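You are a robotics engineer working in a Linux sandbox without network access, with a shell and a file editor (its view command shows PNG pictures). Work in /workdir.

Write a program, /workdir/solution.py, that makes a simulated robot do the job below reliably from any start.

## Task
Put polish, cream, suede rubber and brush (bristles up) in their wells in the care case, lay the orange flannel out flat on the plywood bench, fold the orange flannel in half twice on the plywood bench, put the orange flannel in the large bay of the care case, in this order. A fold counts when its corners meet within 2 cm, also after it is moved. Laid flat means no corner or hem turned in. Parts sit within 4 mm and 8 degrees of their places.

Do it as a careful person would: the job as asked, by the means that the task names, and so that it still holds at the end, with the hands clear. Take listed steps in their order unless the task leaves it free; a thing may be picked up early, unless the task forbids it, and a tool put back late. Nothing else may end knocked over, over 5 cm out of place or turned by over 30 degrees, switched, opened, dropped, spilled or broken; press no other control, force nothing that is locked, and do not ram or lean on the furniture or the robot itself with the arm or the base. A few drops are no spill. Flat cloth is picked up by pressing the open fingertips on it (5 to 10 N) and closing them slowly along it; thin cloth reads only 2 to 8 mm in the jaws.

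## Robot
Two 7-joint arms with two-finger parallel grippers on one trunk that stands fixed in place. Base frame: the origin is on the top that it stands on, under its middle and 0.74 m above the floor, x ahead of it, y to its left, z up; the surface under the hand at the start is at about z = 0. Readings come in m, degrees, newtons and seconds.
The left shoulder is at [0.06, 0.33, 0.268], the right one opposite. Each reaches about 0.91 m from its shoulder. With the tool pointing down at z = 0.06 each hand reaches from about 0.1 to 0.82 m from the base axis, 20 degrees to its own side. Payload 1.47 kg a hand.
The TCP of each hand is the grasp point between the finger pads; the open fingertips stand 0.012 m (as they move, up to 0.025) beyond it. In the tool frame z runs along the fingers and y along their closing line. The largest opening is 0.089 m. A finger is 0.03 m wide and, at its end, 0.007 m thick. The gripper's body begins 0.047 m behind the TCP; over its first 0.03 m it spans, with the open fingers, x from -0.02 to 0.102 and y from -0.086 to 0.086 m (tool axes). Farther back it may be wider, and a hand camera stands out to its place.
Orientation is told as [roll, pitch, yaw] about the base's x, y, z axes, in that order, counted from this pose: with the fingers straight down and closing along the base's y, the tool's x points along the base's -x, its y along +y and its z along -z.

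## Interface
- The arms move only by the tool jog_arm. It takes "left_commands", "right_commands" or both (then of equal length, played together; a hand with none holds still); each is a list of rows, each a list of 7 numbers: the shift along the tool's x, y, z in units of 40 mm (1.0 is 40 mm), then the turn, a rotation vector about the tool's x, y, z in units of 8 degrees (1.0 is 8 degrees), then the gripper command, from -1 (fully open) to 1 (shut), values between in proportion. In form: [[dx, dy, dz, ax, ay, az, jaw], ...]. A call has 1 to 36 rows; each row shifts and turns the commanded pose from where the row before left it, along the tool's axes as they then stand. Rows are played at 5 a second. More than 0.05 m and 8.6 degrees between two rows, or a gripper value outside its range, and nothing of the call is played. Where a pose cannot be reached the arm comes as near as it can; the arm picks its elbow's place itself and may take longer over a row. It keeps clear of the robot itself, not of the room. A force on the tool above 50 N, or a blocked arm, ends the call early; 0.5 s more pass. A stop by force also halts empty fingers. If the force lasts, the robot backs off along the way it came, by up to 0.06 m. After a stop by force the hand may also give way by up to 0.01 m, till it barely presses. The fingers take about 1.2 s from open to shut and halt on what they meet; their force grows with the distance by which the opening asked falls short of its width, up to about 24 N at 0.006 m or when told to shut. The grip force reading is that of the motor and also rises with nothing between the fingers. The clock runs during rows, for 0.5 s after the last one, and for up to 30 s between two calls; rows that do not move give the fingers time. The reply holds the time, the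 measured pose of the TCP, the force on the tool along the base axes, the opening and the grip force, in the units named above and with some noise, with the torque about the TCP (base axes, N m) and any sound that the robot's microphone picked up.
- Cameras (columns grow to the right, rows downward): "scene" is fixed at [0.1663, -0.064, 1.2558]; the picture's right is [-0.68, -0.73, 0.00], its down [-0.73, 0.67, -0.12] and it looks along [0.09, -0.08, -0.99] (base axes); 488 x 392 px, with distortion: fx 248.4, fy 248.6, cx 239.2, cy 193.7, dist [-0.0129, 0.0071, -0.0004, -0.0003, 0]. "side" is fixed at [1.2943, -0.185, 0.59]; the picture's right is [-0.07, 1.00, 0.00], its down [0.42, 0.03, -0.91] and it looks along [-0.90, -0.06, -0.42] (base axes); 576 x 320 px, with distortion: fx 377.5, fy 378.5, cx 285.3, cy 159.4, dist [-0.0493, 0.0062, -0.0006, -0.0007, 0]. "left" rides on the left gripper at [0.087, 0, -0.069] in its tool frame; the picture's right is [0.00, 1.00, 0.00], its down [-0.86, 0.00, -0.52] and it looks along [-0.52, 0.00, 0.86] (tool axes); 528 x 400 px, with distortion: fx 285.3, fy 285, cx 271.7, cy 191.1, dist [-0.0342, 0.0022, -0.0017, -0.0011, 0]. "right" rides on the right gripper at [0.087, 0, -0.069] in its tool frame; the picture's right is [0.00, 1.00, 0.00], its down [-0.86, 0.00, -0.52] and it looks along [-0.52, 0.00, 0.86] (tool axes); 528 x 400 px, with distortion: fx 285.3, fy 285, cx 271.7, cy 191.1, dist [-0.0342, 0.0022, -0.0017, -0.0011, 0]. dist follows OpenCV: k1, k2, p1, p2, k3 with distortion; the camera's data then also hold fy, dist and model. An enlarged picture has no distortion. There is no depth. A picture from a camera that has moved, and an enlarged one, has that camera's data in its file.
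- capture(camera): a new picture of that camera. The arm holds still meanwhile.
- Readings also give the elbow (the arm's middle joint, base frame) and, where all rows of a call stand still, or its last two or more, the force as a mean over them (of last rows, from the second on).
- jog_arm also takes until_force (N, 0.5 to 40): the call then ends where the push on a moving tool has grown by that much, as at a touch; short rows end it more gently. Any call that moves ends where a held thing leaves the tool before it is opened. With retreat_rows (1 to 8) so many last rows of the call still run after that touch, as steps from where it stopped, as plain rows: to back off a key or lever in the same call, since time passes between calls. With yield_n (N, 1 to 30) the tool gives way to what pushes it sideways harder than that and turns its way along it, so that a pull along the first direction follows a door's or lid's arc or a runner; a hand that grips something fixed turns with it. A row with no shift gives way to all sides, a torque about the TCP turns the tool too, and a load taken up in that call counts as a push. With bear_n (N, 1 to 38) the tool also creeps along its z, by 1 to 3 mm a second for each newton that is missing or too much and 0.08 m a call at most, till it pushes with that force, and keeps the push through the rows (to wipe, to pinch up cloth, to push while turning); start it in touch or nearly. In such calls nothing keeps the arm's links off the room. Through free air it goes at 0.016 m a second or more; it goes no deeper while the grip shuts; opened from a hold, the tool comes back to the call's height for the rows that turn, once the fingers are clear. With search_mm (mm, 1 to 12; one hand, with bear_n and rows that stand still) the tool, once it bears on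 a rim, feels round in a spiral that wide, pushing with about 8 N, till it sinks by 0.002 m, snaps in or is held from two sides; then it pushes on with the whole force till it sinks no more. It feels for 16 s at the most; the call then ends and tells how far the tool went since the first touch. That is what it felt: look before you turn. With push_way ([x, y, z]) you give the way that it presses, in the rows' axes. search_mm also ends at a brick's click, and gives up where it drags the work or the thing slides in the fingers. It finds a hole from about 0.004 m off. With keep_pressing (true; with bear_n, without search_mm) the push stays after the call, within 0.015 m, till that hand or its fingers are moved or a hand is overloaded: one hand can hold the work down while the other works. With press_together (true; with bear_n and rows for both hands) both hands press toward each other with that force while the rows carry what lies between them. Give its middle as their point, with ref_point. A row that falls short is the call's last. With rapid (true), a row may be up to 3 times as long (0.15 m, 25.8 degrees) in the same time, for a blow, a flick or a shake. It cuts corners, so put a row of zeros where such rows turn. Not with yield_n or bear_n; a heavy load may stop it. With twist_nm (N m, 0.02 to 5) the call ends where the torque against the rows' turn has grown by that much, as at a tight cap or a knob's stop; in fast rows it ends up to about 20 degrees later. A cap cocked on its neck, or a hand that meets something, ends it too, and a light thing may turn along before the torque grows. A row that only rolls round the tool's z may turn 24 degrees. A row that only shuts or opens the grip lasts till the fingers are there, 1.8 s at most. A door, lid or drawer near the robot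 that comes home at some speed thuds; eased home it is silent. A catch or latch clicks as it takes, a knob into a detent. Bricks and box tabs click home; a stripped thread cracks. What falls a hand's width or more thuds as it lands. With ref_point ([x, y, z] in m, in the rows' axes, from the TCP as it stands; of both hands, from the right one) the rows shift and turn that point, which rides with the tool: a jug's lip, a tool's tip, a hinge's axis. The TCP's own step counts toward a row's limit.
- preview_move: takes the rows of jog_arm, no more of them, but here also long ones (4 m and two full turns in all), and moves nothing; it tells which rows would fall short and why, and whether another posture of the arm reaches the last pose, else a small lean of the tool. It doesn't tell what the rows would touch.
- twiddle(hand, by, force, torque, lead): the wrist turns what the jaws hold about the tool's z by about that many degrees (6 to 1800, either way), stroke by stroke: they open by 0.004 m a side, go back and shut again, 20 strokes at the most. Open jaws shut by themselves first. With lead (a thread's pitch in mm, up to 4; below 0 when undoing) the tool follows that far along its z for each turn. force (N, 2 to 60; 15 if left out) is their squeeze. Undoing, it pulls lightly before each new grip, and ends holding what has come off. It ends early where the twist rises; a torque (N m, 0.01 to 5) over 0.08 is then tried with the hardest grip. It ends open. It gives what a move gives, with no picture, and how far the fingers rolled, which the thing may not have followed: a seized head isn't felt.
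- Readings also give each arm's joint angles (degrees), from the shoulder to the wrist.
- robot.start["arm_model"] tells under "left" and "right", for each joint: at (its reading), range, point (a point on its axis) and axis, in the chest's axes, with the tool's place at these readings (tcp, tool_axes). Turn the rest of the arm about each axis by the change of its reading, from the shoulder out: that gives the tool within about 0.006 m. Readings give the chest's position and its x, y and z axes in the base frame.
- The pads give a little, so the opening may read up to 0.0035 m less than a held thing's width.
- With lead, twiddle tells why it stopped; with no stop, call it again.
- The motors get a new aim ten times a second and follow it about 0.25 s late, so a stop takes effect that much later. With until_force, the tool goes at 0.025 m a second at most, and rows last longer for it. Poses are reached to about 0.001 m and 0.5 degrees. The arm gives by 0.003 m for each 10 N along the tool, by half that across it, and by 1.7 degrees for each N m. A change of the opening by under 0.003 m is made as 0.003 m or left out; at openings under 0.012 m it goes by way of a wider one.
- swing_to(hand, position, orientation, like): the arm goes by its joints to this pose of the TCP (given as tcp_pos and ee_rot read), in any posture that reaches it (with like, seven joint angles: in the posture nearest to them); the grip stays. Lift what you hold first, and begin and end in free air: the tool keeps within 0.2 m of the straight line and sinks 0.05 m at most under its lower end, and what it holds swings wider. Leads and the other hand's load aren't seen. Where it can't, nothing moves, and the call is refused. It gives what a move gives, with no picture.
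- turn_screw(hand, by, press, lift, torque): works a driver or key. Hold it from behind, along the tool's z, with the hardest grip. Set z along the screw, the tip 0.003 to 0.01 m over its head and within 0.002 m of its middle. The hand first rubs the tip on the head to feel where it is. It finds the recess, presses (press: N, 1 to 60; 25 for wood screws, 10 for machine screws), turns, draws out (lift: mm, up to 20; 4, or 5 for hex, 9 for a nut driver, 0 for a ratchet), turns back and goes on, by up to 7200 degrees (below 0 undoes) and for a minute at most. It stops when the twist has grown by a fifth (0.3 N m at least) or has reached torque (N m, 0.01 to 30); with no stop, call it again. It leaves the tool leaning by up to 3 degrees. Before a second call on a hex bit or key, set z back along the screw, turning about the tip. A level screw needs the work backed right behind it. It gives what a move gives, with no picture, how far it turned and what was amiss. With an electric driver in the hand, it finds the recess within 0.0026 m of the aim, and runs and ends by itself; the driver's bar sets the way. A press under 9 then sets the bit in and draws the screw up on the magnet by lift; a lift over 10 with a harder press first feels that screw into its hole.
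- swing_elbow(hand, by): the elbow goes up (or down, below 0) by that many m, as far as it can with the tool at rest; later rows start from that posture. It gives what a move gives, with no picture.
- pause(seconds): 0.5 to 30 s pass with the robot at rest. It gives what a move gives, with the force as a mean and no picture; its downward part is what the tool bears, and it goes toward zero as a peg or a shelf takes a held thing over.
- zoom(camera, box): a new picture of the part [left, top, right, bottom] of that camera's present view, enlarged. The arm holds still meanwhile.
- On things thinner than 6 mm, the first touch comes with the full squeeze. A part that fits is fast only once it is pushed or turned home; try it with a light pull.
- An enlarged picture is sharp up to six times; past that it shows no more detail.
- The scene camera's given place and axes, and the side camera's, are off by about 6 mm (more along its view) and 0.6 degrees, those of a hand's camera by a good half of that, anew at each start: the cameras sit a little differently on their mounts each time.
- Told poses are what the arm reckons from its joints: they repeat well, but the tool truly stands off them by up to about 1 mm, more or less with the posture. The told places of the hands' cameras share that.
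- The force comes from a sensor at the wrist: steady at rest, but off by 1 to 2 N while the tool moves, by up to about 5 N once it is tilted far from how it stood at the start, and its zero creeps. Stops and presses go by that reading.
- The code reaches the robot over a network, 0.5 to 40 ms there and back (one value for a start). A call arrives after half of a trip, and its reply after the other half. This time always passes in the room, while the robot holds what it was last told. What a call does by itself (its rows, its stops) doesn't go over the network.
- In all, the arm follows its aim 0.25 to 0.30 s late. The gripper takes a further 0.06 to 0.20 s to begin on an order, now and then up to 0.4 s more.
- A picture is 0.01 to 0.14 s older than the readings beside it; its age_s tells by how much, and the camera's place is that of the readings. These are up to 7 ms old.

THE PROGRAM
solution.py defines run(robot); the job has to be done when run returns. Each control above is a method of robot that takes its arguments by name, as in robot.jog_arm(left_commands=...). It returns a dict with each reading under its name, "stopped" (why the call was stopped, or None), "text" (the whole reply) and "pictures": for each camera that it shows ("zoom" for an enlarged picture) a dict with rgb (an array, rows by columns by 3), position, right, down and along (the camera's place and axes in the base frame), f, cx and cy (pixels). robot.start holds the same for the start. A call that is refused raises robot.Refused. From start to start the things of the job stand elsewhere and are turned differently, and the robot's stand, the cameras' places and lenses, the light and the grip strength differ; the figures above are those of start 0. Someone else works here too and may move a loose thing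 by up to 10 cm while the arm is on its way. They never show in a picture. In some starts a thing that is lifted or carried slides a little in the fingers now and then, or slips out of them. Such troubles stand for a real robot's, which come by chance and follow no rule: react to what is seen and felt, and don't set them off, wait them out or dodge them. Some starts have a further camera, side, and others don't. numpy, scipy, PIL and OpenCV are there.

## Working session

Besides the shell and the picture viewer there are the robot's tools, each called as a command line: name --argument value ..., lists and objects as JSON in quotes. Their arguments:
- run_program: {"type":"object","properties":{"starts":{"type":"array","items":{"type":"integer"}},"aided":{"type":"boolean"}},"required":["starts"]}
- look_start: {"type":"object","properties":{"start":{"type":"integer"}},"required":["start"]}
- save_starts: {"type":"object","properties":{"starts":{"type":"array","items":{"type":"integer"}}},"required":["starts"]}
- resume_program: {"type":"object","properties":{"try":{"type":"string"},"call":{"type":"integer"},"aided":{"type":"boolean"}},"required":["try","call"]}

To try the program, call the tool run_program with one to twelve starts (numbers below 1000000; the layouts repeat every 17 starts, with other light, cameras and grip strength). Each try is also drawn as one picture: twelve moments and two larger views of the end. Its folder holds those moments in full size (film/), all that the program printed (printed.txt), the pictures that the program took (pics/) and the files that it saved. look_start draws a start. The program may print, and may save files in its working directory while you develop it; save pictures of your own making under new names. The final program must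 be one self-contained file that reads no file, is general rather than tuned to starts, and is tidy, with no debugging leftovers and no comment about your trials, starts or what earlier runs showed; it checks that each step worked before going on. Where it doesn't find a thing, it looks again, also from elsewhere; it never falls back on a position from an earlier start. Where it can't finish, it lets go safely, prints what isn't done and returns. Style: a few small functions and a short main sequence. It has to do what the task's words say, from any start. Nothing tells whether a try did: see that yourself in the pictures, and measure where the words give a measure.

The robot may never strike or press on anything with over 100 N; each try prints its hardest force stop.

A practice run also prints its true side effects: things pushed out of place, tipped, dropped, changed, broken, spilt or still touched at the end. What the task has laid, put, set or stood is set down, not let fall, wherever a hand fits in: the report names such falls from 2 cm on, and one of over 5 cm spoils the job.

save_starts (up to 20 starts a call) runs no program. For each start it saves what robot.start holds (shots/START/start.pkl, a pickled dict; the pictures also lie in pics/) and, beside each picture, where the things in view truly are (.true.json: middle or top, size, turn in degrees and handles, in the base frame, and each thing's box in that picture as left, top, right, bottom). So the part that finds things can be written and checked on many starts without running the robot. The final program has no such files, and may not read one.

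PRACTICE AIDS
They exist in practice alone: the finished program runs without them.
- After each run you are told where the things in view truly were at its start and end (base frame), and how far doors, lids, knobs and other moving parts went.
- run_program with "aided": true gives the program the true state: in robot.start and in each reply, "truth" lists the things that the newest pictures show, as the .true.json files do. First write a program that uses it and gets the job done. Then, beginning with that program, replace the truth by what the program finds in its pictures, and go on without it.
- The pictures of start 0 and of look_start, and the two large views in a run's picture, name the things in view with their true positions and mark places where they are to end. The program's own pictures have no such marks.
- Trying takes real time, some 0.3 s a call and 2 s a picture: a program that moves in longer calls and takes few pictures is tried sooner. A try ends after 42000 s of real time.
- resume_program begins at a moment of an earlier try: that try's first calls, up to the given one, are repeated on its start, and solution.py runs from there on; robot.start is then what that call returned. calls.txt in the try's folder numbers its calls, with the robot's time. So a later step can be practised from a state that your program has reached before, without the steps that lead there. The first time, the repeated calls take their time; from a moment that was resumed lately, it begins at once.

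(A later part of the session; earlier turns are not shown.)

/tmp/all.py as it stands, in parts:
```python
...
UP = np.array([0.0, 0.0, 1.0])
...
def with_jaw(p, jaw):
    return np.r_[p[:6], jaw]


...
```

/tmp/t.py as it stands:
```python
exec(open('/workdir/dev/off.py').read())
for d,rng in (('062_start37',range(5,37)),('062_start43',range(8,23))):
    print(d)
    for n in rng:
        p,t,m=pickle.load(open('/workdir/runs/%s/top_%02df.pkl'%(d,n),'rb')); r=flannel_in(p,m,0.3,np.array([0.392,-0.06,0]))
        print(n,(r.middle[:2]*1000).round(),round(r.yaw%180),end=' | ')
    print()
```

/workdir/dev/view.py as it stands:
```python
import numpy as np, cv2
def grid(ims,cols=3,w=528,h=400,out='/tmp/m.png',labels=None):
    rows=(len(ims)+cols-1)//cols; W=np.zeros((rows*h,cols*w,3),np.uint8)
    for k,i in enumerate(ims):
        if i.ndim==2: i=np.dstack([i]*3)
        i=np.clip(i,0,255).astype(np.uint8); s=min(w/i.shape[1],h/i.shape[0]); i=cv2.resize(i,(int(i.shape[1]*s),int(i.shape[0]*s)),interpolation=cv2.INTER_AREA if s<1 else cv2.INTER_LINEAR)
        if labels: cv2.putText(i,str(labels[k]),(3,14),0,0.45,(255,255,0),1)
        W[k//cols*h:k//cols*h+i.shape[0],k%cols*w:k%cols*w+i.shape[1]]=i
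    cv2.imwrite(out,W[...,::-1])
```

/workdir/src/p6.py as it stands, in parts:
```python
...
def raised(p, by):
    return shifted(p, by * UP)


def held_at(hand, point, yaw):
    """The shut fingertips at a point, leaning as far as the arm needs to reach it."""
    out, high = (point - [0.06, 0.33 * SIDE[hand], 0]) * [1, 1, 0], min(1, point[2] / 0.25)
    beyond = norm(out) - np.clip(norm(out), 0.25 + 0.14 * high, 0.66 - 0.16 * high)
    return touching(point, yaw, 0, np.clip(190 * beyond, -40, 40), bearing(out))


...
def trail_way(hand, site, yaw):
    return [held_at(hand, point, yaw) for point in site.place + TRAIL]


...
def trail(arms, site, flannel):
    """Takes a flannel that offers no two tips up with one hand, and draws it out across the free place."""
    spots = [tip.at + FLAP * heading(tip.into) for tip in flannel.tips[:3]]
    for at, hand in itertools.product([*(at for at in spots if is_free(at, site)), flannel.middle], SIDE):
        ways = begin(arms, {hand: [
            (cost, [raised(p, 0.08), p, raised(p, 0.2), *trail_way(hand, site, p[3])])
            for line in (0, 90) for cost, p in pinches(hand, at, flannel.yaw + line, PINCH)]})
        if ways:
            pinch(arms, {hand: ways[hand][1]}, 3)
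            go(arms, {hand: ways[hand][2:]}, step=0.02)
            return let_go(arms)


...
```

```bash
cd /workdir; cat src/p4.py src/p5.py
```

```text
# ---------------------------------------------------------------- packing the parts

GRIP_HEIGHTS = {"polish": 0.0155, "cream": 0.024, "rubber": 0.0135, "brush": 0.0085}  # of the fingertips
CARRY_HEIGHT = 0.066  # of a carried part's underside
BOARD = [-0.055, -0.1, 0.34, 0.38, BOARD_TOP]  # blocks in the case's frame: middle, size, top
CASE_BLOCKS = [BOARD, [0, 0, 0.2, 0.14, INSERT_TOP], [0, -0.1, 0.21, 0.35, CASE_FLOOR],
               *([x, -0.1, 0.007, 0.35, 0.042] for x in (-0.1015, 0.1015)),
               *([0, y, 0.21, 0.007, 0.042] for y in (-0.2715, -0.0725, 0.0715))]


def solids(case, parts):
    """(middle, axes, size, is round) of all that a finger must not hit."""
    blocks = [(in_case(case, (x, y), 0), turn(case[2] * UP), np.array([long, wide, 2 * top]), False)
              for x, y, long, wide, top in CASE_BLOCKS]
    return blocks + [(middle, frame, SIZES[name], name in LIDS) for name, (middle, frame) in parts.items()]


def clearance(p, things):
    """The least distance of the fingers, the space between them and the gripper's body from the solids and bench."""
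    end, half = tip_length(p[6]), p[6] / 2
    fingers = [[x, side * (half + thick), end - back] for x in np.linspace(-0.015, 0.015, 5) for side in (-1, 1)
               for thick, back in ((0, 0), (0.007, 0), (0.007, 0.008), (0.015, 0.01), (0.016, 0.02), (0.02, 0.035))]
    body = list(itertools.product((-0.02, 0.04, 0.1), (-0.02, 0.02), [-0.047])) + [(0, -.07, -.04), (0, .07, -.04)]
    between = list(itertools.product((-0.015, 0.015), np.linspace(-half, half, 15), [end]))
    points = p[:3] + np.r_[fingers, between, body] @ axes(p).T
    least = points[:, 2].min()
    for middle, frame, size, is_round in things:
        local = np.abs((points - middle) @ frame)
        if is_round:
            local[:, :2] = np.c_[norm(local[:, :2]), np.zeros(len(local))]
        beyond = local - size / 2
        least = min(least, (norm(np.maximum(beyond, 0)) + np.minimum(beyond.max(1), 0)).min())
    return least


def closing_lines(name, frame):
    """(direction, width) of each nearly level line along which the jaws can shut on a part."""
    if name in BLOCKS:
        return [(line, size) for line, size in zip(frame.T, SIZES[name]) if size < 0.07 and abs(line[2]) < 0.6]
    lying = tilt(frame[:, 2]) > 50
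    return [(line, SIZES[name][0]) for line in ([unit(np.cross(frame[:, 2], UP))] if lying else RING[:24:3] @ frame.T)]


def grips(name, middle, frame):
    """Yields (fingertips' middle, fingers' direction, closing line, width, direction to be turned up, cost)."""
    size = SIZES[name]
    tops = [top for top in ([frame[:, 2], -frame[:, 2]] if name == "rubber" else [frame[:, 2]]) if tilt(top) < 125]
    for top, (line, width) in itertools.product(tops, closing_lines(name, frame)):
        sunk = min(0.003, 0.7 * size.min() - 0.02)
        if tilt(top) <= 50:
            shifts, rolls = ((0, -0.03, 0.03), (0, -18, 18)) if name == "brush" else ([0], [0])
            for lean, shift, roll in itertools.product((0, -14, 14, -26, 26), shifts, rolls):
                along, rolled = turn(line * lean) @ -top, turn(frame[:, 0] * roll)  # the jaws roll it as they shut
                edge = np.cross(line, along)
                higher = 0.01 * edge * np.sign(edge @ top) * abs(lean / 26) ** 0.5 + 0.0002 * abs(roll) * top
                tip = middle + rolled @ (top * (GRIP_HEIGHTS[name] - size[2] / 2) + higher + shift * frame[:, 0])
                cost = 0.0004 * abs(lean) + 0.2 * abs(shift) + 0.001 * abs(roll)
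                yield tip, rolled @ along, rolled @ line, width, rolled @ top, cost
            continue
        down = -unit(UP - line[2] * line)
        if abs(line @ top) < 0.5:  # turned upright between the jaws, or nearly
            for lean, short in ((38, 0), (45, 0), (52, 0), (45, 0.35), (55, 0.35), (62, 0.35)):
                along = turn(line * np.sign(line @ np.cross(top, UP)) * lean) @ -top
                yield middle + sunk * along, along, line, width, unit(top + short * UP), 0.01 * short
        elif name == "brush":  # tipped so far that it settles on its back
            yield middle + sunk * down, down, line, width, unit(top - down), 0
        for lean in (0, -25, 25):  # only moved to where there is more room
            along = turn(line * lean) @ down
            yield middle + sunk * along, along, line, width, UP, 0.1 + 0.0004 * abs(lean)


def reaches(hand, tcp, tool, jaw, things):
    """Yields (merit, pose) for each winding of the wrist that has room for this place of the tool."""
    p = pose_of(tcp, tool, jaw)
    free = clearance(p, things)
    for yaw in wrist_yaws(hand, p[3], 360) if free > -0.006 else []:
        p = np.r_[p[:3], yaw, p[4:]]
        margin = min(room({**PARK, hand: q}) for q in (p, lifted(drawn_back(p, 0.07))))
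        if margin > 0:
            yield min(margin, 0.025) + 5 * min(free, 0.004) + 10 * min(free, 0), p


def half_height(name, frame):
    upward = np.abs(frame[2]) * SIZES[name] / 2
    return upward.sum() if name in BLOCKS else norm(upward[:2]) + upward[2]


def carry_way(grip, release):
    """The poses of a low carry: straight up, across, and straight down to just above the place."""
    height = max(max(grip[2], release[2]) + 0.03, release[2] - CASE_FLOOR + CARRY_HEIGHT)
    return [np.r_[p[:2], height, p[3:6], 0] for p in (grip, release)] + [with_jaw(shifted(release, 0.015 * UP), 0)]


def carry_plans(name, part, targets, things):
    """(hand, pose at the grip, pose at the release, width) of ways to bring a part to a target, the best first."""
    middle, frame = part
    options = [(merit - cost, hand, p, width, up) for tip, along, line, width, up, cost in grips(name, *part)
               for across, hand in itertools.product((line, -line), SIDE) for merit, p in reaches(
                   hand, tip - along * tip_length(width), np.c_[np.cross(across, along), across, along],
                   width + 0.016, things)]
    plans = []
    for merit, hand, p, width, up in sorted(options, key=lambda option: -option[0])[:60]:
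        level, ends = turn(unit(np.cross(up, UP)) * tilt(up)), []
        for floor, yaw in targets:
            carry = turn((yaw - bearing(level @ frame[:, 0])) * UP) @ level
            tcp = floor + UP * half_height(name, carry @ frame) + carry @ (p[:3] - middle)
            only_moved = up is UP  # then a quarter turn gives the next grip a new chance
            ends += [(more - 0.00004 * abs(abs(q[3] - p[3]) - 90 * only_moved), q)
                     for more, q in reaches(hand, tcp, carry @ axes(p), width + 0.005, things)]
        plans += [(merit + more, hand, p, q, width) for more, q in sorted(ends, key=lambda end: -end[0])[:1]]
        if len(plans) == 20:
            break
    return [plan[1:] for plan in sorted(plans, key=lambda plan: -plan[0])]


def approach(arms, name, plans):
    """Takes a hand up to the part for the first plan that the robot can follow through. Returns that plan."""
    for hand, grip, release, width in plans:
        way = {hand: [grip, *carry_way(grip, release), release, drawn_back(release, 0.04)]}
        if way_room(way) > 0 and arms.travel({hand: with_jaw(drawn_back(grip, 0.07), OPEN)}) and arms.can_go(way):
            return hand, grip, release, width
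    raise Unfinished(f"no hand has room to move the {name}")


def back_off(arms, hand, jaw):
    """Opens the jaws to this width and draws the hand back along its fingers."""
    arms.holding.discard(hand)
    arms.move({hand: with_jaw(arms.at[hand], jaw)}, rest=1)
    arms.move({hand: drawn_back(arms.at[hand], 0.04)}, step=0.015)


def still_there(picture, name, part):
    found = outline_near(name, picture, part[0], 0.05)
    return found and np.abs(outline_misfit(name, *part, [(picture, found[0])])).mean() < 2.5


def pick(arms, hand, grip, width):
    """Goes down round a part and grips it. Backs off if the way is blocked or the width is wrong."""
    arms.move({hand: drawn_back(grip, 0.035)}, step=0.015, rest=2)
    if arms.move({hand: grip}, step=0.01, until_force=6) or norm((arms.at[hand] - grip)[:3]) < 0.003:
        arms.move({hand: with_jaw(arms.at[hand], 0)}, rest=2)
        if -0.007 < arms.width(hand) - width < 0.0045:
            arms.holding.add(hand)
            return True
    back_off(arms, hand, max(grip[6], arms.width(hand) + 0.008))
    return False


def lower(arms, hand, release, case=None):
    """Carries the gripped part low to its place and lowers it till it stands; into a well if the case is given."""
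    *across, above = carry_way(arms.at[hand], release)
    if not arms.move({hand: across}, step=0.025) or case is not None and not case_still_at(arms.picture(hand), case):
        return False
    if arms.move({hand: above}, step=0.01, until_force=5):
        arms.move({hand: with_jaw(shifted(release, -0.003 * UP), 0)}, step=0.003, until_force=4)
    if case is not None and 0.0055 < arms.at[hand][2] - release[2] < 0.014:
        arms.feel(hand, 6, 4)
    return arms.at[hand][2] - release[2] < 0.0055


def set_down(arms, hand, grip, release, case):
    """Sets the gripped part down at its place, or else back where it was. Returns the pose at which it let go."""
    if not lower(arms, hand, release, case) and arms.width(hand) > 0.01:
        lower(arms, hand, grip)
        arms.move({hand: shifted(arms.at[hand], -0.1 * UP)}, until_force=3)
    opened_at = arms.at[hand]
    back_off(arms, hand, max(arms.width(hand) + 0.006, release[6]))
    return opened_at


def is_seated(name, part, case):
    middle, frame = part
    off = middle - in_case(case, WELLS[name], CASE_FLOOR + SIZES[name][2] / 2)
    askew = abs(wrap(bearing(frame[:, 0]) - case[2] - 90, 180)) if name in BLOCKS else 0
    return norm(off[:2]) < 0.0035 and abs(off[2]) < 0.004 and abs(frame[2, 2]) > 0.995 and askew < 6


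def targets_for(name, frame, case):
    """(point of the floor, yaw) for a level part in its well, or for a tilted one in the large bay."""
    if abs(frame[2, 2]) > 0.995:
        yaws = (90, 270) if name in BLOCKS else range(0, 360, 15)
        return True, [(in_case(case, WELLS[name], CASE_FLOOR), case[2] + yaw) for yaw in yaws]
    return False, [(in_case(case, np.add(BAY, [-0.01, 0.01]), CASE_FLOOR), yaw) for yaw in range(0, 360, 30)]


def slide_flannel_off(arms, parts, case):
    """Slides the flannel away if it lies so close to a part that the jaws would take it along."""
    flannel = find_flannel(arms, case, in_case(case, BESIDE_CASE, 0))
    gaps = {name: norm((flannel.outline - middle)[:, :2]) - SIZES[name][0] / 2 for name, (middle, _) in parts.items()}
    name = min(gaps, key=lambda name: gaps[name].min())
    nearest = flannel.outline[gaps[name].argmin()] * [1, 1, 0]
    ends = nearest + np.outer([0.04, 0.085], unit(flannel.middle - nearest))
    if gaps[name].min() < 0.012 and any(drag(arms, {hand: ends}, [0, 90], 0.01) for hand in SIDE):
        parts[name] = find_part(arms, name, parts, case)


def nudge(arms, hand, name, part, grip, things):
    """Slides a part by its top the way that gives this grip the most room."""
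    top = part[0] + half_height(name, part[1]) * UP
    way = max(RING, key=lambda way: sum(clearance(shifted(grip, far * way), things) for far in (0.01, 0.015, 0.02)))
    drag(arms, {hand: (top, top + 0.02 * way)}, [grip[3] + 90, grip[3]], 0.01)


def pack(arms, name, parts, case):
    """Seats a part in its well, first standing it up in the large bay if need be. Returns the case's place."""
    doubted = None
    for _ in range(12):
        part = parts[name]
        if is_seated(name, part, case) or is_seated(name, part, case := find_case(arms, case)):
            return case
        to_well, targets = targets_for(name, part[1], case)
        things = solids(case, {other: place for other, place in parts.items() if other != name})
        hand, grip, release, width = approach(arms, name, carry_plans(name, part, targets, things))
        unmoved = doubted is not None and norm(doubted - part[0]) < 0.004
        if not (unmoved or still_there(arms.picture(hand), name, part)):
            doubted = part[0]
        elif pick(arms, hand, grip, width):
            opened_at = set_down(arms, hand, grip, release, case if to_well else None)
            parts[name] = np.r_[fingertips(opened_at)[:2], 0.03], part[1]
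        elif clearance(grip, things) < 0:
            nudge(arms, hand, name, part, grip, things)
        parts[name] = find_part(arms, name, parts, case)
    raise Unfinished(f"the {name} is not in its well")


def pack_parts(arms):
    """Finds the case and the parts and seats them in the task's order. Returns the case's place."""
    case = find_case(arms)
    for hand in SIDE:
        calibrate(arms, hand, case)
    parts = {}
    for name in WELLS:
        parts[name] = find_part(arms, name, parts, case)
    slide_flannel_off(arms, parts, case)
    for name in WELLS:
        case = pack(arms, name, parts, case)
    return case


# ---------------------------------------------------------------- seeing the flannel and the bench

FLANNEL = 0.295  # its side
PITCH = 0.001  # of its maps
SHAPES = [([289, 288], [312, 308], 14), ([289, 138], [313, 156], 14), ([142, 139], [164, 160], 14)]  # box and dent, mm
FRONT = 0.16  # from the flat flannel's middle to the bench's front edge
OUT = 45  # the way out over the bench's cut corner
Site = namedtuple("Site", "case edge place")  # the case, the cut corner's middle, the flat flannel's middle
Tip = namedtuple("Tip", "at into doubt", defaults=[0])  # the doubt is small for the cloth's own corners
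Flannel = namedtuple("Flannel", "middle yaw size dent share ridge outline tips")  # dent: from its box to its outline


def on_case(points, case):
    """Which of these points lie on the case or close beside it."""
    return (np.abs((points - in_case(case, [0, -0.1], 0)) @ turn(case[2] * UP))[..., :2] < [0.12, 0.188]).all(-1)


def orange_in(picture, middle, half, case):
    """A map round `middle`: the flannel's mask (None if it is not there), and each pixel's place and steepness."""
    plan, places = from_above(picture, middle, half, PITCH)
    rg, gb, _ = colours(plan, 0.8)
    patches = blobs(smoothed((rg > 0.31) & (~on_case(places, case) | (gb > 0.45)), 3, 5), 900)
    mask = max(patches, key=lambda patch: (gb[patch] > 0.5).sum(), default=None)
    if mask is None or (gb[mask] > 0.5).sum() < 500:
        return None, places, None
    return ndimage.binary_fill_holes(mask), places, np.clip(np.percentile(gb[mask], 85) - gb, 0, 1)


def outline_of(mask, places):
    """Points a millimetre apart round a mask, anticlockwise."""
    points = ndimage.gaussian_filter1d(places[border(mask)], 1.0, axis=0, mode="wrap")
    points = points[::int(np.sign(np.cross(points, np.roll(points, -1, 0))[:, 2].sum())) or 1]
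    points = np.r_[points, points[:1]]
    along = np.r_[0, np.cumsum(norm(np.diff(points, axis=0)))]
    return np.stack([np.interp(np.arange(0, along[-1], 0.001), along, axis) for axis in points.T], 1)


def straight(points):
    """The direction of a row of points, and how far they stray from it."""
    offsets = points - points.mean(0)
    way = np.linalg.svd(offsets, full_matrices=False)[2][0]
    return way * np.sign(way @ offsets[-1]), norm(np.cross(offsets, way)).max()


def tips_of(outline, places, steepness):
    """The outline's corners. The cloth's own are square, with straight hems, and lie level; they come first."""
    before, after = unit(outline - np.roll(outline, 14, 0)), unit(np.roll(outline, -14, 0) - outline)
    bend = np.degrees(np.arctan2(np.cross(before, after)[:, 2], (before * after).sum(1)))
    tips = []
    for i in np.flatnonzero((bend == ndimage.maximum_filter1d(bend, 29, mode="wrap")) & (bend > 45)):
        ways, strays = zip(*(straight(outline[(i + way * np.arange(4, 30)) % len(outline)]) for way in (1, -1)))
        distance = norm(places - outline[i])
        slopes = [steepness[distance <= max(reach, distance.min())].mean() / 0.1 for reach in (0.02, 0.05)]
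        angle = abs(wrap(bearing(ways[0]) - bearing(ways[1])))
        doubt = norm([(angle - 90) / 15, max(strays) / 0.0015, *slopes]) ** 2
        tips.append(Tip(outline[i] * [1, 1, 0], bearing(sum(ways)), doubt))
    return sorted(tips, key=lambda tip: tip.doubt)


def ridge_of(steepness, inner):
    """How far the steepest square centimetre or two stand out from the cloth round them."""
    near, wide = (ndimage.gaussian_filter(steepness * inner, reach)[inner]
                  / ndimage.gaussian_filter(inner * 1.0, reach)[inner] for reach in (2.5, 16))
    return np.sort(near - wide)[-150:][0]


def flannel_in(picture, middle, half, case):
    """The flannel as this picture shows it round `middle`, or None."""
    mask, places, steepness = orange_in(picture, middle, half, case)
    if mask is None:
        return None
    outline, inner = outline_of(mask, places), ndimage.binary_erosion(mask, iterations=3)
    box = (x, y), size, yaw = cv2.minAreaRect(outline[:, :2].astype("f4") * 1000)
    corners = cv2.boxPoints(box) / 1000
    rim = np.linspace(corners, np.roll(corners, 1, 0), 20).reshape(-1, 1, 2)
    return Flannel(np.array([x / 1000, y / 1000, 0]), yaw + 90 * (size[0] < size[1]), np.sort(size)[::-1] / 1000,
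                   norm(rim - outline[:, :2]).min(1).max(), mask.sum() * (PITCH / FLANNEL) ** 2,
                   ridge_of(steepness, inner), outline, tips_of(outline, places[inner], steepness[inner]))


def find_flannel(arms, case, guess):
    """Looks down on the flannel, first where it should be and then all over the bench."""
    for spot in [guess, *SEARCH_SPOTS[::-1], guess]:
        for _ in range(4):
            picture = next(views(arms, spot, 0.48, 0.24, slants=(0,)), None) or next(views(arms, spot, 0.4), None)
            flannel = picture and flannel_in(picture, spot + (0.002 + CASE_FLOOR * on_case(spot, case)) * UP, 0.3, case)
            if not flannel:
                break
            if norm(flannel.middle - spot) < 0.04:
                return flannel
            spot = flannel.middle
    raise Unfinished("the flannel was not found")


def has_shape(flannel, folds, jutting=False):
    """Whether the flannel lies as it should after so many folds, with nothing turned in. A jutting end may droop."""
    least, most, dent = SHAPES[folds]
    size, corners = flannel.size * 1000, sum(tip.doubt < 8 for tip in flannel.tips)
    fits = (size > np.subtract(least, 14 * jutting)).all() and (size < np.add(most, 4 * jutting)).all()
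    smooth = flannel.dent * 1000 < dent + 8 * jutting and flannel.ridge < 0.18 + 0.07 * jutting
    return fits and smooth and (folds > 0 or corners >= 3)


def corner_of(flannel, way):
    """The flannel's outermost point on this bearing."""
    return flannel.outline[np.argmax(flannel.outline @ heading(way))] * [1, 1, 0]


def end_of(flannel, way):
    """The middle of the flannel's side that faces about this way, and the way that it does face."""
    left, right = corner_of(flannel, way + 45), corner_of(flannel, way - 45)
    return Tip((left + right) / 2, way + wrap(bearing(left - right) - 90 - way))


def cut_corner_in(picture, middle):
    """The middle of the bench's cut far left corner and the x of its front edge; None if they are not in view."""
    plan, places = from_above(picture, middle, 0.22, PITCH)
    rg, gb, _ = colours(plan)
    wood = blobs(smoothed(rg + gb > 0.25, 5, 21), 20000)
    if not wood:
        return None
    rim = outline_of(wood[0], places)
    front, cut, left = ((rim @ heading(way)) for way in (0, OUT, 90))
    x, out, y = (np.median(far[far > far.max() - 0.006]) for far in (front, cut, left))
    length = np.sqrt(2) * (x + y) - 2 * out
    on_cut = np.count_nonzero(np.abs(cut - out) < 0.003) * 0.001
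    if length < 0.1 or on_cut < 0.7 * length or max(x - middle[0], y - middle[1]) > 0.2:
        return None
    return np.array([x, y, 0]) - (length / 2 - 0.002) * heading(OUT), x


def find_site(arms, case):
    """Measures the bench's cut corner, where the flannel can be gripped by its faces, and the free place beside it."""
    for aside in ([0, 0.4], [0, 0.48], [-0.06, 0.34], [0.05, 0.44], [0, 0.56], [0, 0.3]):
        spot = np.r_[case[:2] + aside, 0]
        for picture in itertools.islice(views(arms, spot, 0.4, hands=["left"], slants=(0,)), 2):
            if found := cut_corner_in(picture, spot):
                edge, front = found
                return Site(case, edge, np.array([front - FRONT, max(edge[1] - 0.2, case[1] + 0.245), 0]))
    raise Unfinished("the bench's corner was not found")
```

```bash
cd /workdir; cat dev/mk.sh dev/t.py dev/d2.py dev/r4.py dev/cq.sh; cat dev/rs.py; cat dev/bay2.py; ls runs | tail -8
```

```text
#!/bin/bash
cd /workdir; cat src/p*.py dev/dbg.py "$@" > solution.py; python -c "import ast;ast.parse(open('solution.py').read())"
TMAX=1600
import traceback
FILM=[]
def tr(): return TRUTH.get('orange flannel')
def corners(): return np.array(tr()['own_corners']) if tr() else np.zeros((4,3))
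def keep(im,tag):
    im=im.copy(); cv2.putText(im,tag,(3,im.shape[0]-8),0,0.7*im.shape[0]/330,(255,255,255),2); cv2.imwrite('f%02d.jpg'%len(FILM),im[...,::-1]); FILM.append(tag)
def truth_text():
    if not tr(): return ''
    C=corners(); o=tr()['lies_open']; g=sorted(round(1000*norm(C[i]-C[j])) for i,j in itertools.combinations(range(4),2))
    if 0.4<o<0.6 and g[1]<70:
        P=sorted(itertools.combinations(range(4),2),key=lambda p:norm(C[p[0]]-C[p[1]]))[:2]; P.sort(key=lambda p:-C[p[0]][1])
        return 'open %.2f top-low %s'%(o,[(np.sign(C[j][2]-C[i][2]+1e-6)*(C[j]-C[i])*1000).round().astype(int).tolist() for i,j in P])
    if g[-1]<70: return 'open %.2f G %d %s'%(o,g[-1],np.c_[((C-C.mean(0))@turn(45*UP))[:,:2]*1000,C[:,2]*1000].round().astype(int).tolist())
    return 'open %.2f g %s z %s'%(o,g[:2],(C[:,2]*1000).round().astype(int).tolist())
LASTF=[None]
_fi=flannel_in
def flannel_in(picture,middle,half,case):
    r=_fi(picture,middle,half,case); LASTF[0]=(picture,middle,r); return r
def show(tag):
    picture,middle,r=LASTF[0]
    if r is None: keep(picture['rgb'],tag+' none'); return
    half=max(0.12,r.size[0]*0.68); plan,pl=from_above(picture,r.middle+0.002*UP,half,half/165); im=plan['rgb'].copy(); px=lambda q:tuple(((q-pl[0,0])[:2]/(half/165)).round().astype(int).tolist())
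    if tr():
        for i,k in enumerate(on_plane(picture,project(picture,corners()),0.002)): cv2.circle(im,px(k),3,(0,255,255),1)
    for t in r.tips[:6]: cv2.putText(im,'%.0f'%t.doubt,px(t.at-0.012*heading(t.into)),0,0.5,(255,255,255),1)
    n=len(FILM); keep(im,'%d %s %.2f'%(n,tag,tr()['lies_open'] if tr() else 0)); pickle.dump((picture,tr(),middle),open('top_%02d%s.pkl'%(n,tag),'wb'))
    log('#%d %s t%.0f'%(n,tag,ARMS[0].robot.clock),(r.size*1000).round().astype(int).tolist(),'dent %.0f r%.0f s%.0f'%(r.dent*1000,r.ridge*100,r.share*100),[k for k in range(3) if has_shape(r,k)],truth_text())
_ff=find_flannel
def find_flannel(*a):
    r=_ff(*a); show('f')
    if len(FILM)>LIMIT or ARMS[0].robot.clock>TMAX: raise Unfinished('practice limit')
    return r
LIMIT=40; TMAX=1500
_trl=trail
def trail(*a):
    log('   TRAIL'); return _trl(*a)
PAIR=['']; SP=[0]
_hs=hem_spots
def hem_spots(tips,m):
    a,b=tips
    p=LASTF[0][0]; K=on_plane(p,project(p,corners()),0.002)
    nm=lambda q:('abcd'[np.argmin(norm((K-q.at)[:,:2]))] if norm((K-q.at)[:,:2]).min()<0.015 else 'F')+'%.0f'%q.doubt
    PAIR[0]='%s-%s'%(nm(a),nm(b)); PAIR[0]+='<' if m[0][0]>0.035 else '>' if m[1][0]>0.035 else ''; SP[0]=_hs(tips,m); return SP[0]
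def mishap_logged(name):
    f=globals()[name]
    def g(*a):
        log(name) if name!='flatten' else 0
        try: return f(*a)
        except Mishap as e:
            tb=traceback.extract_tb(e.__traceback__); log('  MISHAP t%.0f'%ARMS[0].robot.clock,'>'.join('%s:%d'%(t.name,t.lineno) for t in tb[1:] if t.name!='g'),[a[0].width(h) for h in SIDE]); raise
    globals()[name]=g
for _n in ('flatten','fold_once','fold_again','put_in_bay'): mishap_logged(_n)
_pi=pinch
_pr=press
Z={}
def standing(p): return fingertips(p)[2] - 0.012 * abs(axes(p)[2, 0])
def press(arms,poses,f):
    t=arms.robot.clock; _pr(arms,poses,f); Z.clear()
    if min(arms.force(h)[2] for h in poses)<0.7*f or arms.robot.clock-t>12: log('   PRESS',f,'%.0fs'%(arms.robot.clock-t),[arms.force(h)[2] for h in poses])
    pass; Z.update({h[0]+('%d'%round(float(norm(arms.at[h][4:6]))/12) if norm(arms.at[h][4:6])>6 else ''):round(1000*float(standing(arms.at[h])),1) for h in poses})
def pinch(arms,poses,*a):
    r=None; PAIR[0]+=''.join('/%d'%wrap(q[3]-90-SP[0][h].into,180).round() for h,q in poses.items()).replace('/0/0','') if PAIR[0] else ''
    try: _pi(arms,poses,*a); r=1
    finally: log('   pinch' if r else '   NOPINCH',PAIR[0],' '.join('%s=%s'%z for z in Z.items()),[round(1000*arms.width(h),1) for h in poses if arms.width(h)<0.03]); PAIR[0]=''
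_sq=squeeze
def squeeze(arms,hands,jaws,force):
    _sq(arms,hands,jaws,force)
    if force==8 and min(arms.width(h) for h in hands)<=PLEAT: log('   empty%d'%(jaws[0]*1000),[round(1000*arms.width(h),1) for h in hands])
_st=stretch
def stretch(arms,s,m):
    r=_st(arms,s,m)
    if abs(r-0.26)>0.008: log('   sp %.0f>%.0f'%(1000*s,1000*r))
    return r
_sp=spread
def spread(arms,site,spots,final):
    r=_sp(arms,site,spots,final)
    if r and final: log('   EDGE')
    return r
_pn=pin
def pin(a,w):
    _pn(a,w)
_be=begin
def begin(arms,o):
    r=_be(arms,o)
    if r is None: log('   no:'+PAIR[0]); PAIR[0]=''
    return r
_fs=find_site
def find_site(arms,case):
    r=_fs(arms,case); c=np.array(TRUTH['wooden care case']['centre']) if 'wooden care case' in TRUTH else np.r_[case[:2]-[0,0.1],0]
    log('site',case.round(3),'edge err out/along',((r.edge-c-[0.1005,0.5675,0])@turn(45*UP)*1000)[:2].round(1),'front err %.1f'%(1000*(r.place[0]+FRONT-c[0]-0.155)),'cast',arms.cast,'mount',arms.mount); return r
_gf=grip_faces
def grip_faces(arms,*a): r=_gf(arms,*a); log('   faces',arms.width('left'),arms.force('left')); return r
_run=run
def run(robot):
    _run(robot); log('END t%.0f'%ARMS[0].robot.clock,truth_text())
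TMAX=1700
_ip=is_packed; NP=[0]
def is_packed(f,c):
    NP[0]+=1; r=_ip(f,c); log('packed',r); return r and NP[0]>2
def run(robot):
    arms,site=resumed(robot)
    global find_site, folds_seen
    find_site=lambda a,c: site
    _f=folds_seen; first=[1]
    def folds_seen(f,c,b): return 2 if first and first.pop() else _f(f,c,b)
    NP[0]=1
    pack_flannel(arms,site.case); arms.travel({})
#!/bin/bash
# cq.sh RUN [extra grep -v]: compact cloth log
cd /workdir; dev/cl.sh $1 "REFUSED|POSTURE|^site|no travel|${2:-^zzz}" | sed 's/stopped in row.*left the tool.*/left the tool/; s/:[0-9]*>/>/g; s/ open / /; s/ dent / d/; s/ f t/ t/; s/ g \[.*//; s/ k t[0-9]* .*\] \(0\.[0-9]*\).*/k/; s/^\(  SHORT t [0-9.]* [a-z]*\).*/\1/; s/ \[\] / /' | tr '\n' ' ' | sed 's/#\([0-9]*\) t/\n#\1 t/g; s/==/\n==/g; s/  */ /g' | sed 's/ \[\[[-0-9][^ ]*\]\]\]*//; s/ top-low//; s/faces \([0-9.]*\) \[[^]]*\]/faces \1/; s/NOPINCH /x/g; s/ \[\]//g; s/pinch //g; s/ s[0-9]* / /; s/fold_once\|fold_again\|put_in_bay//'; echo
"""rs.py RUN_startN... : writes dev/states.py with each run's site and camera data, prints the call before the square's grip"""
import sys,re,os,pickle
from numpy import array
S=pickle.load(open('/tmp/states.pkl','rb')) if os.path.exists('/tmp/states.pkl') else {}
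for r in sys.argv[1:]:
    t=open('/workdir/runs/%s/log.txt'%r).read(); s=re.search(r'site \[([^\]]*)\] edge err out/along \[([^\]]*)\] front err (\S+) cast (\{.*?\}) mount (\{.*?\})',t,re.S)
    faces=[m.start() for m in re.finditer('   faces',t)]; calls=[(int(l.split()[0]),float(l.split()[1]),l.split()[3]) for l in open('/workdir/runs/%s/calls.txt'%r) if l[0].isdigit()]
    for k,f in enumerate(faces[:2]):
        tm=int(re.findall(r'#\d+ f t(\d+)',t[:f])[-1]); c=[c for c in calls if abs(c[1]-tm)<=0.6 and c[2]=='zoom'][-1]; print(r,k,c)
        S[round(c[1],1)]=([float(x) for x in s.group(1).split()],[float(x) for x in s.group(2).split()],float(s.group(3)),{k:v.tolist() for k,v in eval(s.group(4)).items()},{k:v.tolist() for k,v in eval(s.group(5)).items()})
pickle.dump(S,open('/tmp/states.pkl','wb'))
open('/workdir/dev/states.py','w').write('STATES=%r\n'%S+'''
def resumed(robot):
    arms=Arms(robot); t=robot.start['clock']; case,e,f,cast,mount=STATES[min(STATES,key=lambda k:abs(k-t))]
    arms.cast={k:np.array(v) for k,v in cast.items()}; arms.mount={k:np.array(v) for k,v in mount.items()}; case=np.array(case)
    c=np.array([min((0.392,0.442),key=lambda x:abs(x-case[0])),min((-0.16,-0.21),key=lambda y:abs(y-case[1]+0.1)),0])
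    edge=c+[0.1005,0.5675,0]+turn(45*UP)@np.r_[e,0]/1000
    return arms,Site(case,edge,np.array([c[0]+0.155+f/1000-FRONT,max(edge[1]-0.2,case[1]+0.245),0]))
''')
exec(open('/workdir/dev/off.py').read())
R=[]
for d in sorted(sum([glob.glob('/workdir/runs/%s_start*'%r) for r in sys.argv[1:]],[])):
    fs=sorted(glob.glob(d+'/top_*f.pkl'))
    if not fs: continue
    pic,t,mid=pickle.load(open(fs[-1],'rb'))
    if not t or t['centre'][1]>-0.15: continue
    C=np.array(t['own_corners']); G=max(norm(p-q) for p,q in itertools.combinations(C,2))*1000
    f=flannel_in(pic,mid,0.3,np.array([mid[0],mid[1]+0.173,0]))
    R.append((round(G),d[14:].replace('_start',':'),(f.size*1000).round().astype(int).tolist(),'d%.0f r%.0f'%(f.dent*1000,f.ridge*100),[round(k.doubt) for k in f.tips]))
print('; '.join(' '.join(map(str,r)).replace(', ',',') for r in sorted(R)))
071_start48
072_start65
073_start65
074_start65
075_start48
076_start43
077_start43
078_start65
```

```bash
cd /workdir; ls runs/078_start65 | head -60; head -c 3500 runs/078_start65/log.txt
```

```text
calls.txt
f00.jpg
f01.jpg
f02.jpg
f03.jpg
f04.jpg
f05.jpg
f06.jpg
f07.jpg
f08.jpg
f09.jpg
f10.jpg
f11.jpg
f12.jpg
f13.jpg
f14.jpg
f15.jpg
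f16.jpg
f17.jpg
f18.jpg
f19.jpg
film
film.png
log.txt
pics
printed.txt
solution.py
top_00f.pkl
top_01f.pkl
top_02f.pkl
top_03f.pkl
top_04f.pkl
top_05f.pkl
top_06f.pkl
top_07f.pkl
top_08f.pkl
top_09f.pkl
top_10f.pkl
top_11f.pkl
top_12f.pkl
top_13f.pkl
top_14f.pkl
top_15f.pkl
top_16f.pkl
top_17f.pkl
top_18f.pkl
top_19f.pkl
#0 f t713 [153, 151] dent 7 r7 s26 [2] open 0.27 G 10 [[4, 1, 4], [2, 0, 6], [-1, 1, -1], [-5, -2, 1]]
put_in_bay
   faces 0.0049 [-1.  -0.8  3.2]
#1 f t773 [148, 148] dent 5 r4 s25 [2] open 0.27 G 9 [[1, 1, 20], [-1, -4, 22], [0, 4, 18], [0, -1, 18]]
packed True
   TRAIL
   pinch b15-F0/-46 l=20.0 [1.9]
  MISHAP t806 flatten:1393>trail:1646>trail:1382>go:1127 [0.0, 0.0883]
#2 f t829 [149, 147] dent 5 r22 s25 [] open 0.27 G 20 [[4, 2, 21], [-11, -7, 24], [4, 5, 18], [3, 0, 18]]
   TRAIL
   pinch F5-F15/89 l=20.3 [2.4]
  MISHAP t861 flatten:1393>trail:1646>trail:1382>go:1127 [0.0, 0.0883]
#3 f t880 [148, 147] dent 5 r28 s24 [] open 0.27 G 21 [[6, -2, 22], [-15, 1, 24], [5, 2, 18], [5, -2, 18]]
   TRAIL
   pinch F5-F2/-6 l=19.9 [2.7]
  MISHAP t916 flatten:1393>trail:1646>trail:1382>go:1127 [0.0, 0.0883]
#4 f t936 [149, 149] dent 6 r20 s25 [] open 0.26 G 34 [[7, -8, 22], [-16, 17, 26], [5, -2, 18], [4, -7, 18]]
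   TRAIL
   pinch F35-F0/-43 l=20.2 [2.4]
  MISHAP t972 flatten:1393>trail:1646>trail:1382>go:1127 [0.0, 0.0883]
#5 f t993 [149, 148] dent 8 r23 s24 [] open 0.26 G 50 [[10, -10, 22], [-27, 23, 24], [9, -4, 18], [8, -9, 18]]
   TRAIL
   pinch F33-F3/-32 l=20.3 [6.7]
  MISHAP t1026 flatten:1393>trail:1646>trail:1382>go:1127 [0.0, 0.0883]
#6 f t1047 [149, 148] dent 6 r22 s25 [] open 0.26 g [4, 5] z [22, 24, 18, 19]
   TRAIL
   pinch F35-F2/-43 l=20.3 [3.2]
  MISHAP t1083 flatten:1393>trail:1646>trail:1382>go:1127 [0.0, 0.0883]
#7 f t1102 [149, 148] dent 7 r24 s25 [] open 0.26 G 49 [[9, -11, 22], [-25, 25, 25], [8, -4, 18], [8, -9, 19]]
   TRAIL
   pinch F29-F1/-47 l=20.4 [3.2]
  MISHAP t1137 flatten:1393>trail:1646>trail:1382>go:1127 [0.0, 0.0883]
#8 f t1156 [149, 149] dent 8 r24 s24 [] open 0.26 g [4, 5] z [21, 22, 18, 19]
   TRAIL
   pinch F25-F40/-27 l=20.5 [3.5]
  MISHAP t1187 flatten:1393>trail:1646>trail:1382>go:1127 [0.0, 0.0883]
#9 f t1206 [150, 149] dent 9 r26 s24 [] open 0.27 G 63 [[15, -7, 21], [-43, 15, 22], [15, -2, 18], [13, -6, 19]]
   TRAIL
   pinch F34-F41/-49 l=20.5 [3.5]
  MISHAP t1240 flatten:1393>trail:1646>trail:1382>go:1127 [0.0, 0.0883]
#10 f t1260 [152, 151] dent 9 r26 s25 [] open 0.27 G 58 [[14, -8, 21], [-37, 11, 40], [12, 0, 18], [11, -4, 19]]
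   TRAIL
   pinch F29-F13/-49 l=20.3 [4.1]
  MISHAP t1298 flatten:1393>trail:1646>trail:1382>go:1127 [0.0, 0.0883]
#11 f t1318 [151, 150] dent 8 r25 s25 [] open 0.27 G 55 [[12, -11, 21], [-31, 21, 31], [10, -3, 18], [9, -7, 19]]
   TRAIL
   pinch F7-F8/-6 l=20.3 [3.2]
  MISHAP t1357 flatten:1393>trail:1646>trail:1382>go:1127 [0.0, 0.0883]
#12 f t1376 [151, 150] dent 9 r27 s25 [] open 0.27 G 69 [[15, -11, 21], [-41, 21, 45], [14, -3, 18], [12, -7, 19]]
   TRAIL
   pinch F27-F7/-51 l=20.5 [3.2]
  MISHAP t1408 flatten:1393>trail:1646>trail:1382>go:1127 [0.0, 0.0883]
#13 f t1427 [151, 150] dent 8 r25 s25 [] open 0.27 G 60 [[13, -9, 21], [-35, 18, 44], [12, -2, 18], [10, -6, 19]]
   TRAIL
   pinch F16-F2/-16 l=20.4 [2.7]
  MISHAP t1466 flatten:1393>trail:1646>trail:1382>go:1127 [0.0, 0.0883]
#14 f t1486 [152, 151] dent 10 r27 s25 [] open 0.27 G 68 [[15, -10, 21], [-41, 18, 47], [14, -2, 18], [12, -6, 19]]
   TRAIL
   pinch d15-F0/34 l=20.5 [3.2]
  MISHAP t1517 flatten:1393>trail:1646>trail:1382>go:1127 [0.0, 0.0883]
#15 f t1536 [151, 151] dent 10 r27 s25 [] open 0.27 G 64 [[13, -12, 21], [-36, 21, 45], [12, -2, 18], [10, -7, 19]]
   TRAIL
   pinch F25-F5/-52 l=20.3 [3.2]
  MISHAP t1573 flatten:1393>trail:1646>trail:1382>go:1127 [0.0, 0.0883]
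#16 f t1592 [152, 151] dent 10 r
```

```bash
cd /workdir; cat dev/dbg.py; cat dev/g.py; cat dev/cl.sh
```

```text
import builtins, pickle
np.set_printoptions(precision=4, suppress=True, linewidth=200)
_log=open('log.txt','w')
def log(*a): builtins.print(*a,file=_log,flush=True)
TRUTH={}
class Spy:
    def __init__(s,r):
        s.r=r; s.start=r.start; s.Refused=r.Refused; s.clock=0; TRUTH.update({t['name']:t for t in r.start.get('truth',[])})
    def __getattr__(s,n):
        def f(**kw):
            try: o=getattr(s.r,n)(**kw)
            except s.Refused as e: log('  REFUSED t',s.clock,n,kw.get('hand'),np.round(kw.get('position',0),2),str(e)[:160]); raise
            pass; TRUTH.update({t['name']:t for t in o.get('truth',[])}); s.clock=o.get('clock',s.clock)
            if o.get('stopped') and 'until_force' not in kw and 'search_mm' not in kw: log('  STOP t',s.clock,o['stopped'][:100],n,{k:v for k,v in kw.items() if 'commands' not in k},[o[h+'_joint angles'] for h in SIDE])
            if n=='swing_to' and np.abs(np.array(o[kw['hand']+'_joint angles'])-kw['like']).max()>15: log('  POSTURE',kw['hand'],np.round(kw['position'],2),np.round(kw['like']),o[kw['hand']+'_joint angles'])
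            return o
        return f
_move=Arms.move
def _m(s,way,*a,**kw):
    ok=_move(s,way,*a,**kw)
    for h,w in way.items():
        e=s.at[h]-np.atleast_2d(w)[-1]
        if not s.last['stopped'] and 'bear_n' not in kw and (norm(e[:3])>0.011 or norm(e[3:6])>2.5): log('  SHORT t',s.last['clock'],h,np.atleast_2d(w)[-1],e,s.last[h+'_joint angles'],s.last[h+'_ft_force'],s.last['text'][:200].split('clock')[0])
    return ok
Arms.move=_m
def traced(name,fmt):
    f=globals()[name]
    def g(*a,**k):
        r=f(*a,**k)
        try: log(name,'t=%.0f'%(ARMS[0].last['clock']),fmt(r,*a))
        except Exception as e: log(name,'fmt error',repr(e))
        return r
    globals()[name]=g
ARMS=[]
_init=Arms.__init__
def _i(s,r): _init(s,Spy(r)); ARMS.append(s)
Arms.__init__=_i
TN={'polish':'red polish tin','cream':'blue cream jar','rubber':'grey suede rubber','brush':'shoe brush'}
_on=outline_near
NF=[0]
def outline_near(name,picture,place,within):
    r=_on(name,picture,place,within)
    if r is None: NF[0]+=1; log('  no outline',name,NF[0]); pickle.dump((name,picture,place),open('fail%d.pkl'%NF[0],'wb'))
    return r
_tr=Arms.travel
def _t(s,goals,*a):
    r=_tr(s,goals,*a)
    if not r: log('  no travel t',s.last['clock'],{h:p[:6].round(2).tolist() for h,p in goals.items()})
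    return r
Arms.travel=_t
def terr(n,m):
    t=TRUTH.get(TN[n]); return ((m-t['centre'])*1e3).round(1).tolist()+[t['tilt']] if t else None
_feel=Arms.feel
def _f(s,h,*a): z=s.at[h].copy(); _feel(s,h,*a); log('  feel',((s.at[h]-z)[:3]*1e3).round(1),s.last['text'][:160].split('clock')[0].strip())
Arms.feel=_f
traced('measure_part',lambda r,a,n,p,c:(n,r and (r[0].round(3).tolist(),round(tilt(r[1][:,2])),terr(n,r[0]))))
traced('approach',lambda r,a,n,pl:'%s %s %s of %d'%(r[0],r[1][:6].round(2).tolist(),r[2][3:6].round(0),len(pl)))
traced('still_there',lambda r,p,n,pt:bool(r))
traced('case_still_at',lambda r,p,c:(r,r or pickle.dump((p,c),open('case%.0f.pkl'%ARMS[0].last['clock'],'wb'))))
traced('pick',lambda r,a,h,g,w:(r,a.width(h)))
_bo=back_off
def back_off(arms,hand,jaw): log('  release at',arms.at[hand][:3],arms.force(hand),arms.width(hand)); _bo(arms,hand,jaw)
import sys,glob,cv2; sys.path.insert(0,'/workdir/dev')
from view import grid
F=[]
for a in sys.argv[3:]:
    run,nums=a.split(':'); F+=['/workdir/runs/%s/f%02d.jpg'%(run,int(n)) for n in nums.split(',')]
w=int(sys.argv[2]); grid([cv2.imread(f)[...,::-1] for f in F],int(sys.argv[1]),w,w)
#!/bin/bash
# cl.sh RUN [grep -v pattern]: the cloth part of the logs
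cd /workdir; for d in runs/$1_start*; do echo "== ${d##*_}"; (grep -q '^site' $d/log.txt && sed -n '/^site/,$p' $d/log.txt || tail -5 $d/log.txt) | sed 's/np.float64//g; s/array//g; s/<genexpr>:[0-9]*>//; s/ cast .*//; s/, /,/g' | grep -v -E "${2:-^zzz}" | cut -c1-150; done
```

```bash
cd /workdir; sed -n 1,80p runs/078_start65/calls.txt | cut -c1-200 | sed -n 20,70p; python dev/g.py 4 300 078_start65:1,2,3,4,5,6,10,14
```

```text
20 23.2 s zoom
21 26.8 s swing_to
22 26.8 s zoom
23 30.8 s swing_to
24 33.5 s swing_to
25 33.5 s capture
26 36.8 s swing_to
27 40.9 s swing_to
28 40.9 s preview_move
29 41.8 s jog_arm
30 41.8 s zoom
31 42.5 s jog_arm
32 49.3 s swing_to
33 49.3 s preview_move
34 50.1 s jog_arm
35 50.1 s zoom
36 51.0 s jog_arm
37 55.2 s swing_to
38 57.9 s swing_to
39 57.9 s preview_move
40 59.0 s jog_arm
41 59.0 s zoom
42 60.2 s jog_arm
43 62.4 s swing_to
44 62.4 s capture
45 64.1 s swing_to
46 64.1 s preview_move
47 64.9 s jog_arm
48 64.9 s zoom
49 65.6 s jog_arm
50 67.3 s swing_to
51 67.3 s zoom
52 69.5 s swing_to
53 69.5 s zoom
54 73.4 s swing_to
55 73.5 s capture
56 75.4 s swing_to
57 75.4 s preview_move
58 76.1 s jog_arm
59 76.1 s zoom
60 76.9 s jog_arm
61 78.2 s swing_to
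62 78.2 s zoom
63 81.2 s swing_to
64 81.2 s zoom
65 85.3 s swing_to
66 85.3 s capture
67 86.7 s swing_to
68 86.7 s preview_move
69 87.5 s jog_arm
70 87.5 s zoom
```

View /tmp/m.png

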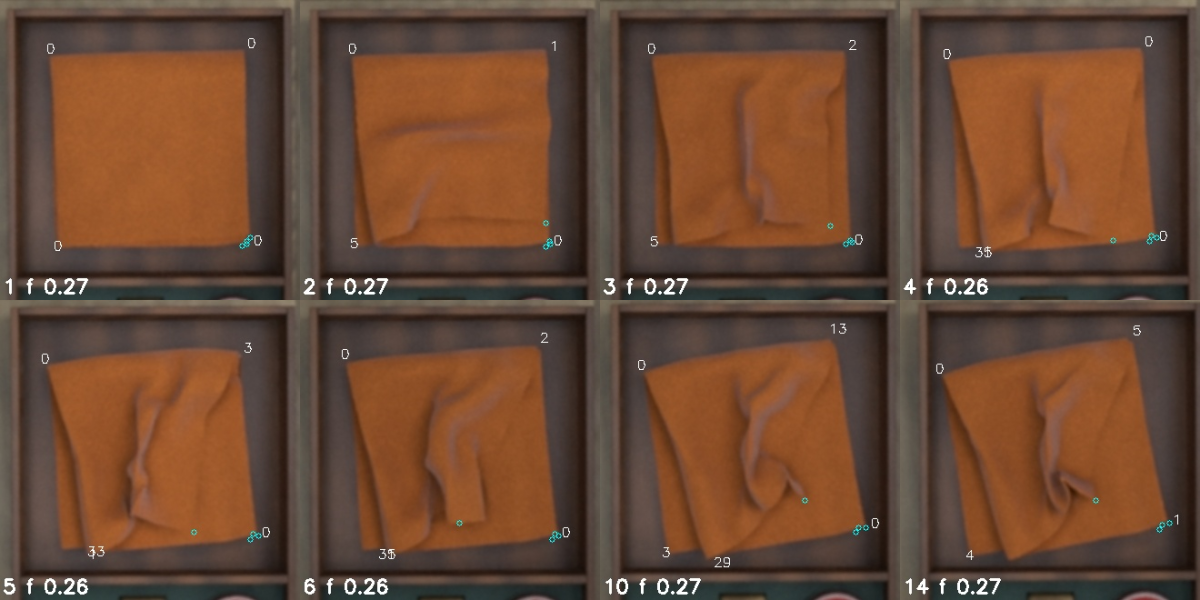

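```bash
cd /workdir; python - <<'E'
import re
s=open('src/p6.py').read()
s=s.replace("(cost, [raised(p, 0.08), p, raised(p, 0.2), *trail_way(hand, site, p[3])])","(cost, [raised(p, 0.08), p, with_jaw(raised(p, 0.3), 0), *trail_way(hand, site, p[3])])")
open('src/p6.py','w').write(s)
E
cat dev/off.py; cat dev/states.py | cut -c1-600 | head -3; grep -n "TRAIL" runs/06[0-9]_start*/log.txt | head -20
```

```text
import os,sys,pickle,glob,json,time
sys.path.insert(0,'/workdir/dev')
from view import grid
for _f in sorted(glob.glob('/workdir/src/p*.py')): exec(open(_f).read())
np.set_printoptions(precision=3, suppress=True, linewidth=200)
def loadpic(f):
    j=json.load(open(f[:-4]+'.json')); p={k:(np.array(v) if isinstance(v,list) else v) for k,v in j.items()}; p['rgb']=cv2.imread(f)[...,::-1].copy(); p['cast']=np.zeros(3); return p
STATES={637.8: ([0.392, -0.06, -0.263], [-0.9, 6.6], 0.3, {'left': [0.0101, -0.0177, 0.0], 'right': [-0.0297, -0.0374, 0.0]}, {'left': [0.0003, -0.0008, 0.0035, 0.1813, 0.1089, 0.0824], 'right': [0.0016, -0.0004, -0.0037, 0.0732, 0.0217, -0.1063]}), 709.5: ([0.392, -0.06, -0.263], [-0.9, 6.6], 0.3, {'left': [0.0101, -0.0177, 0.0], 'right': [-0.0297, -0.0374, 0.0]}, {'left': [0.0003, -0.0008, 0.0035, 0.1813, 0.1089, 0.0824], 'right': [0.0016, -0.0004, -0.0037, 0.0732, 0.0217, -0.1063]}), 653.5: ([0.392, -0.061, 0.013], [-0.8, 5.9], 0.4, {'left': [-0.0073, -0.0298, 0.0], 'right': [0.0073, -0.005

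def resumed(robot):
runs/060_start4/log.txt:32:   TRAIL
```

```bash
cd /workdir; python - <<'E'
s=open('src/p6.py').read()
s=s.replace("with_jaw(raised(p, 0.3), 0), *trail_way(hand, site, p[3])])","held_at(hand, at + 0.35 * UP, p[3]), *trail_way(hand, site, p[3])])")
open('src/p6.py','w').write(s)
E
grep -n "0.35 \* UP" src/p6.py | awk '{print length($0)}'; sed -i 's/^TMAX=1700/TMAX=1500/' dev/r4.py; dev/mk.sh dev/d2.py dev/states.py dev/r4.py
```

```text
111
```

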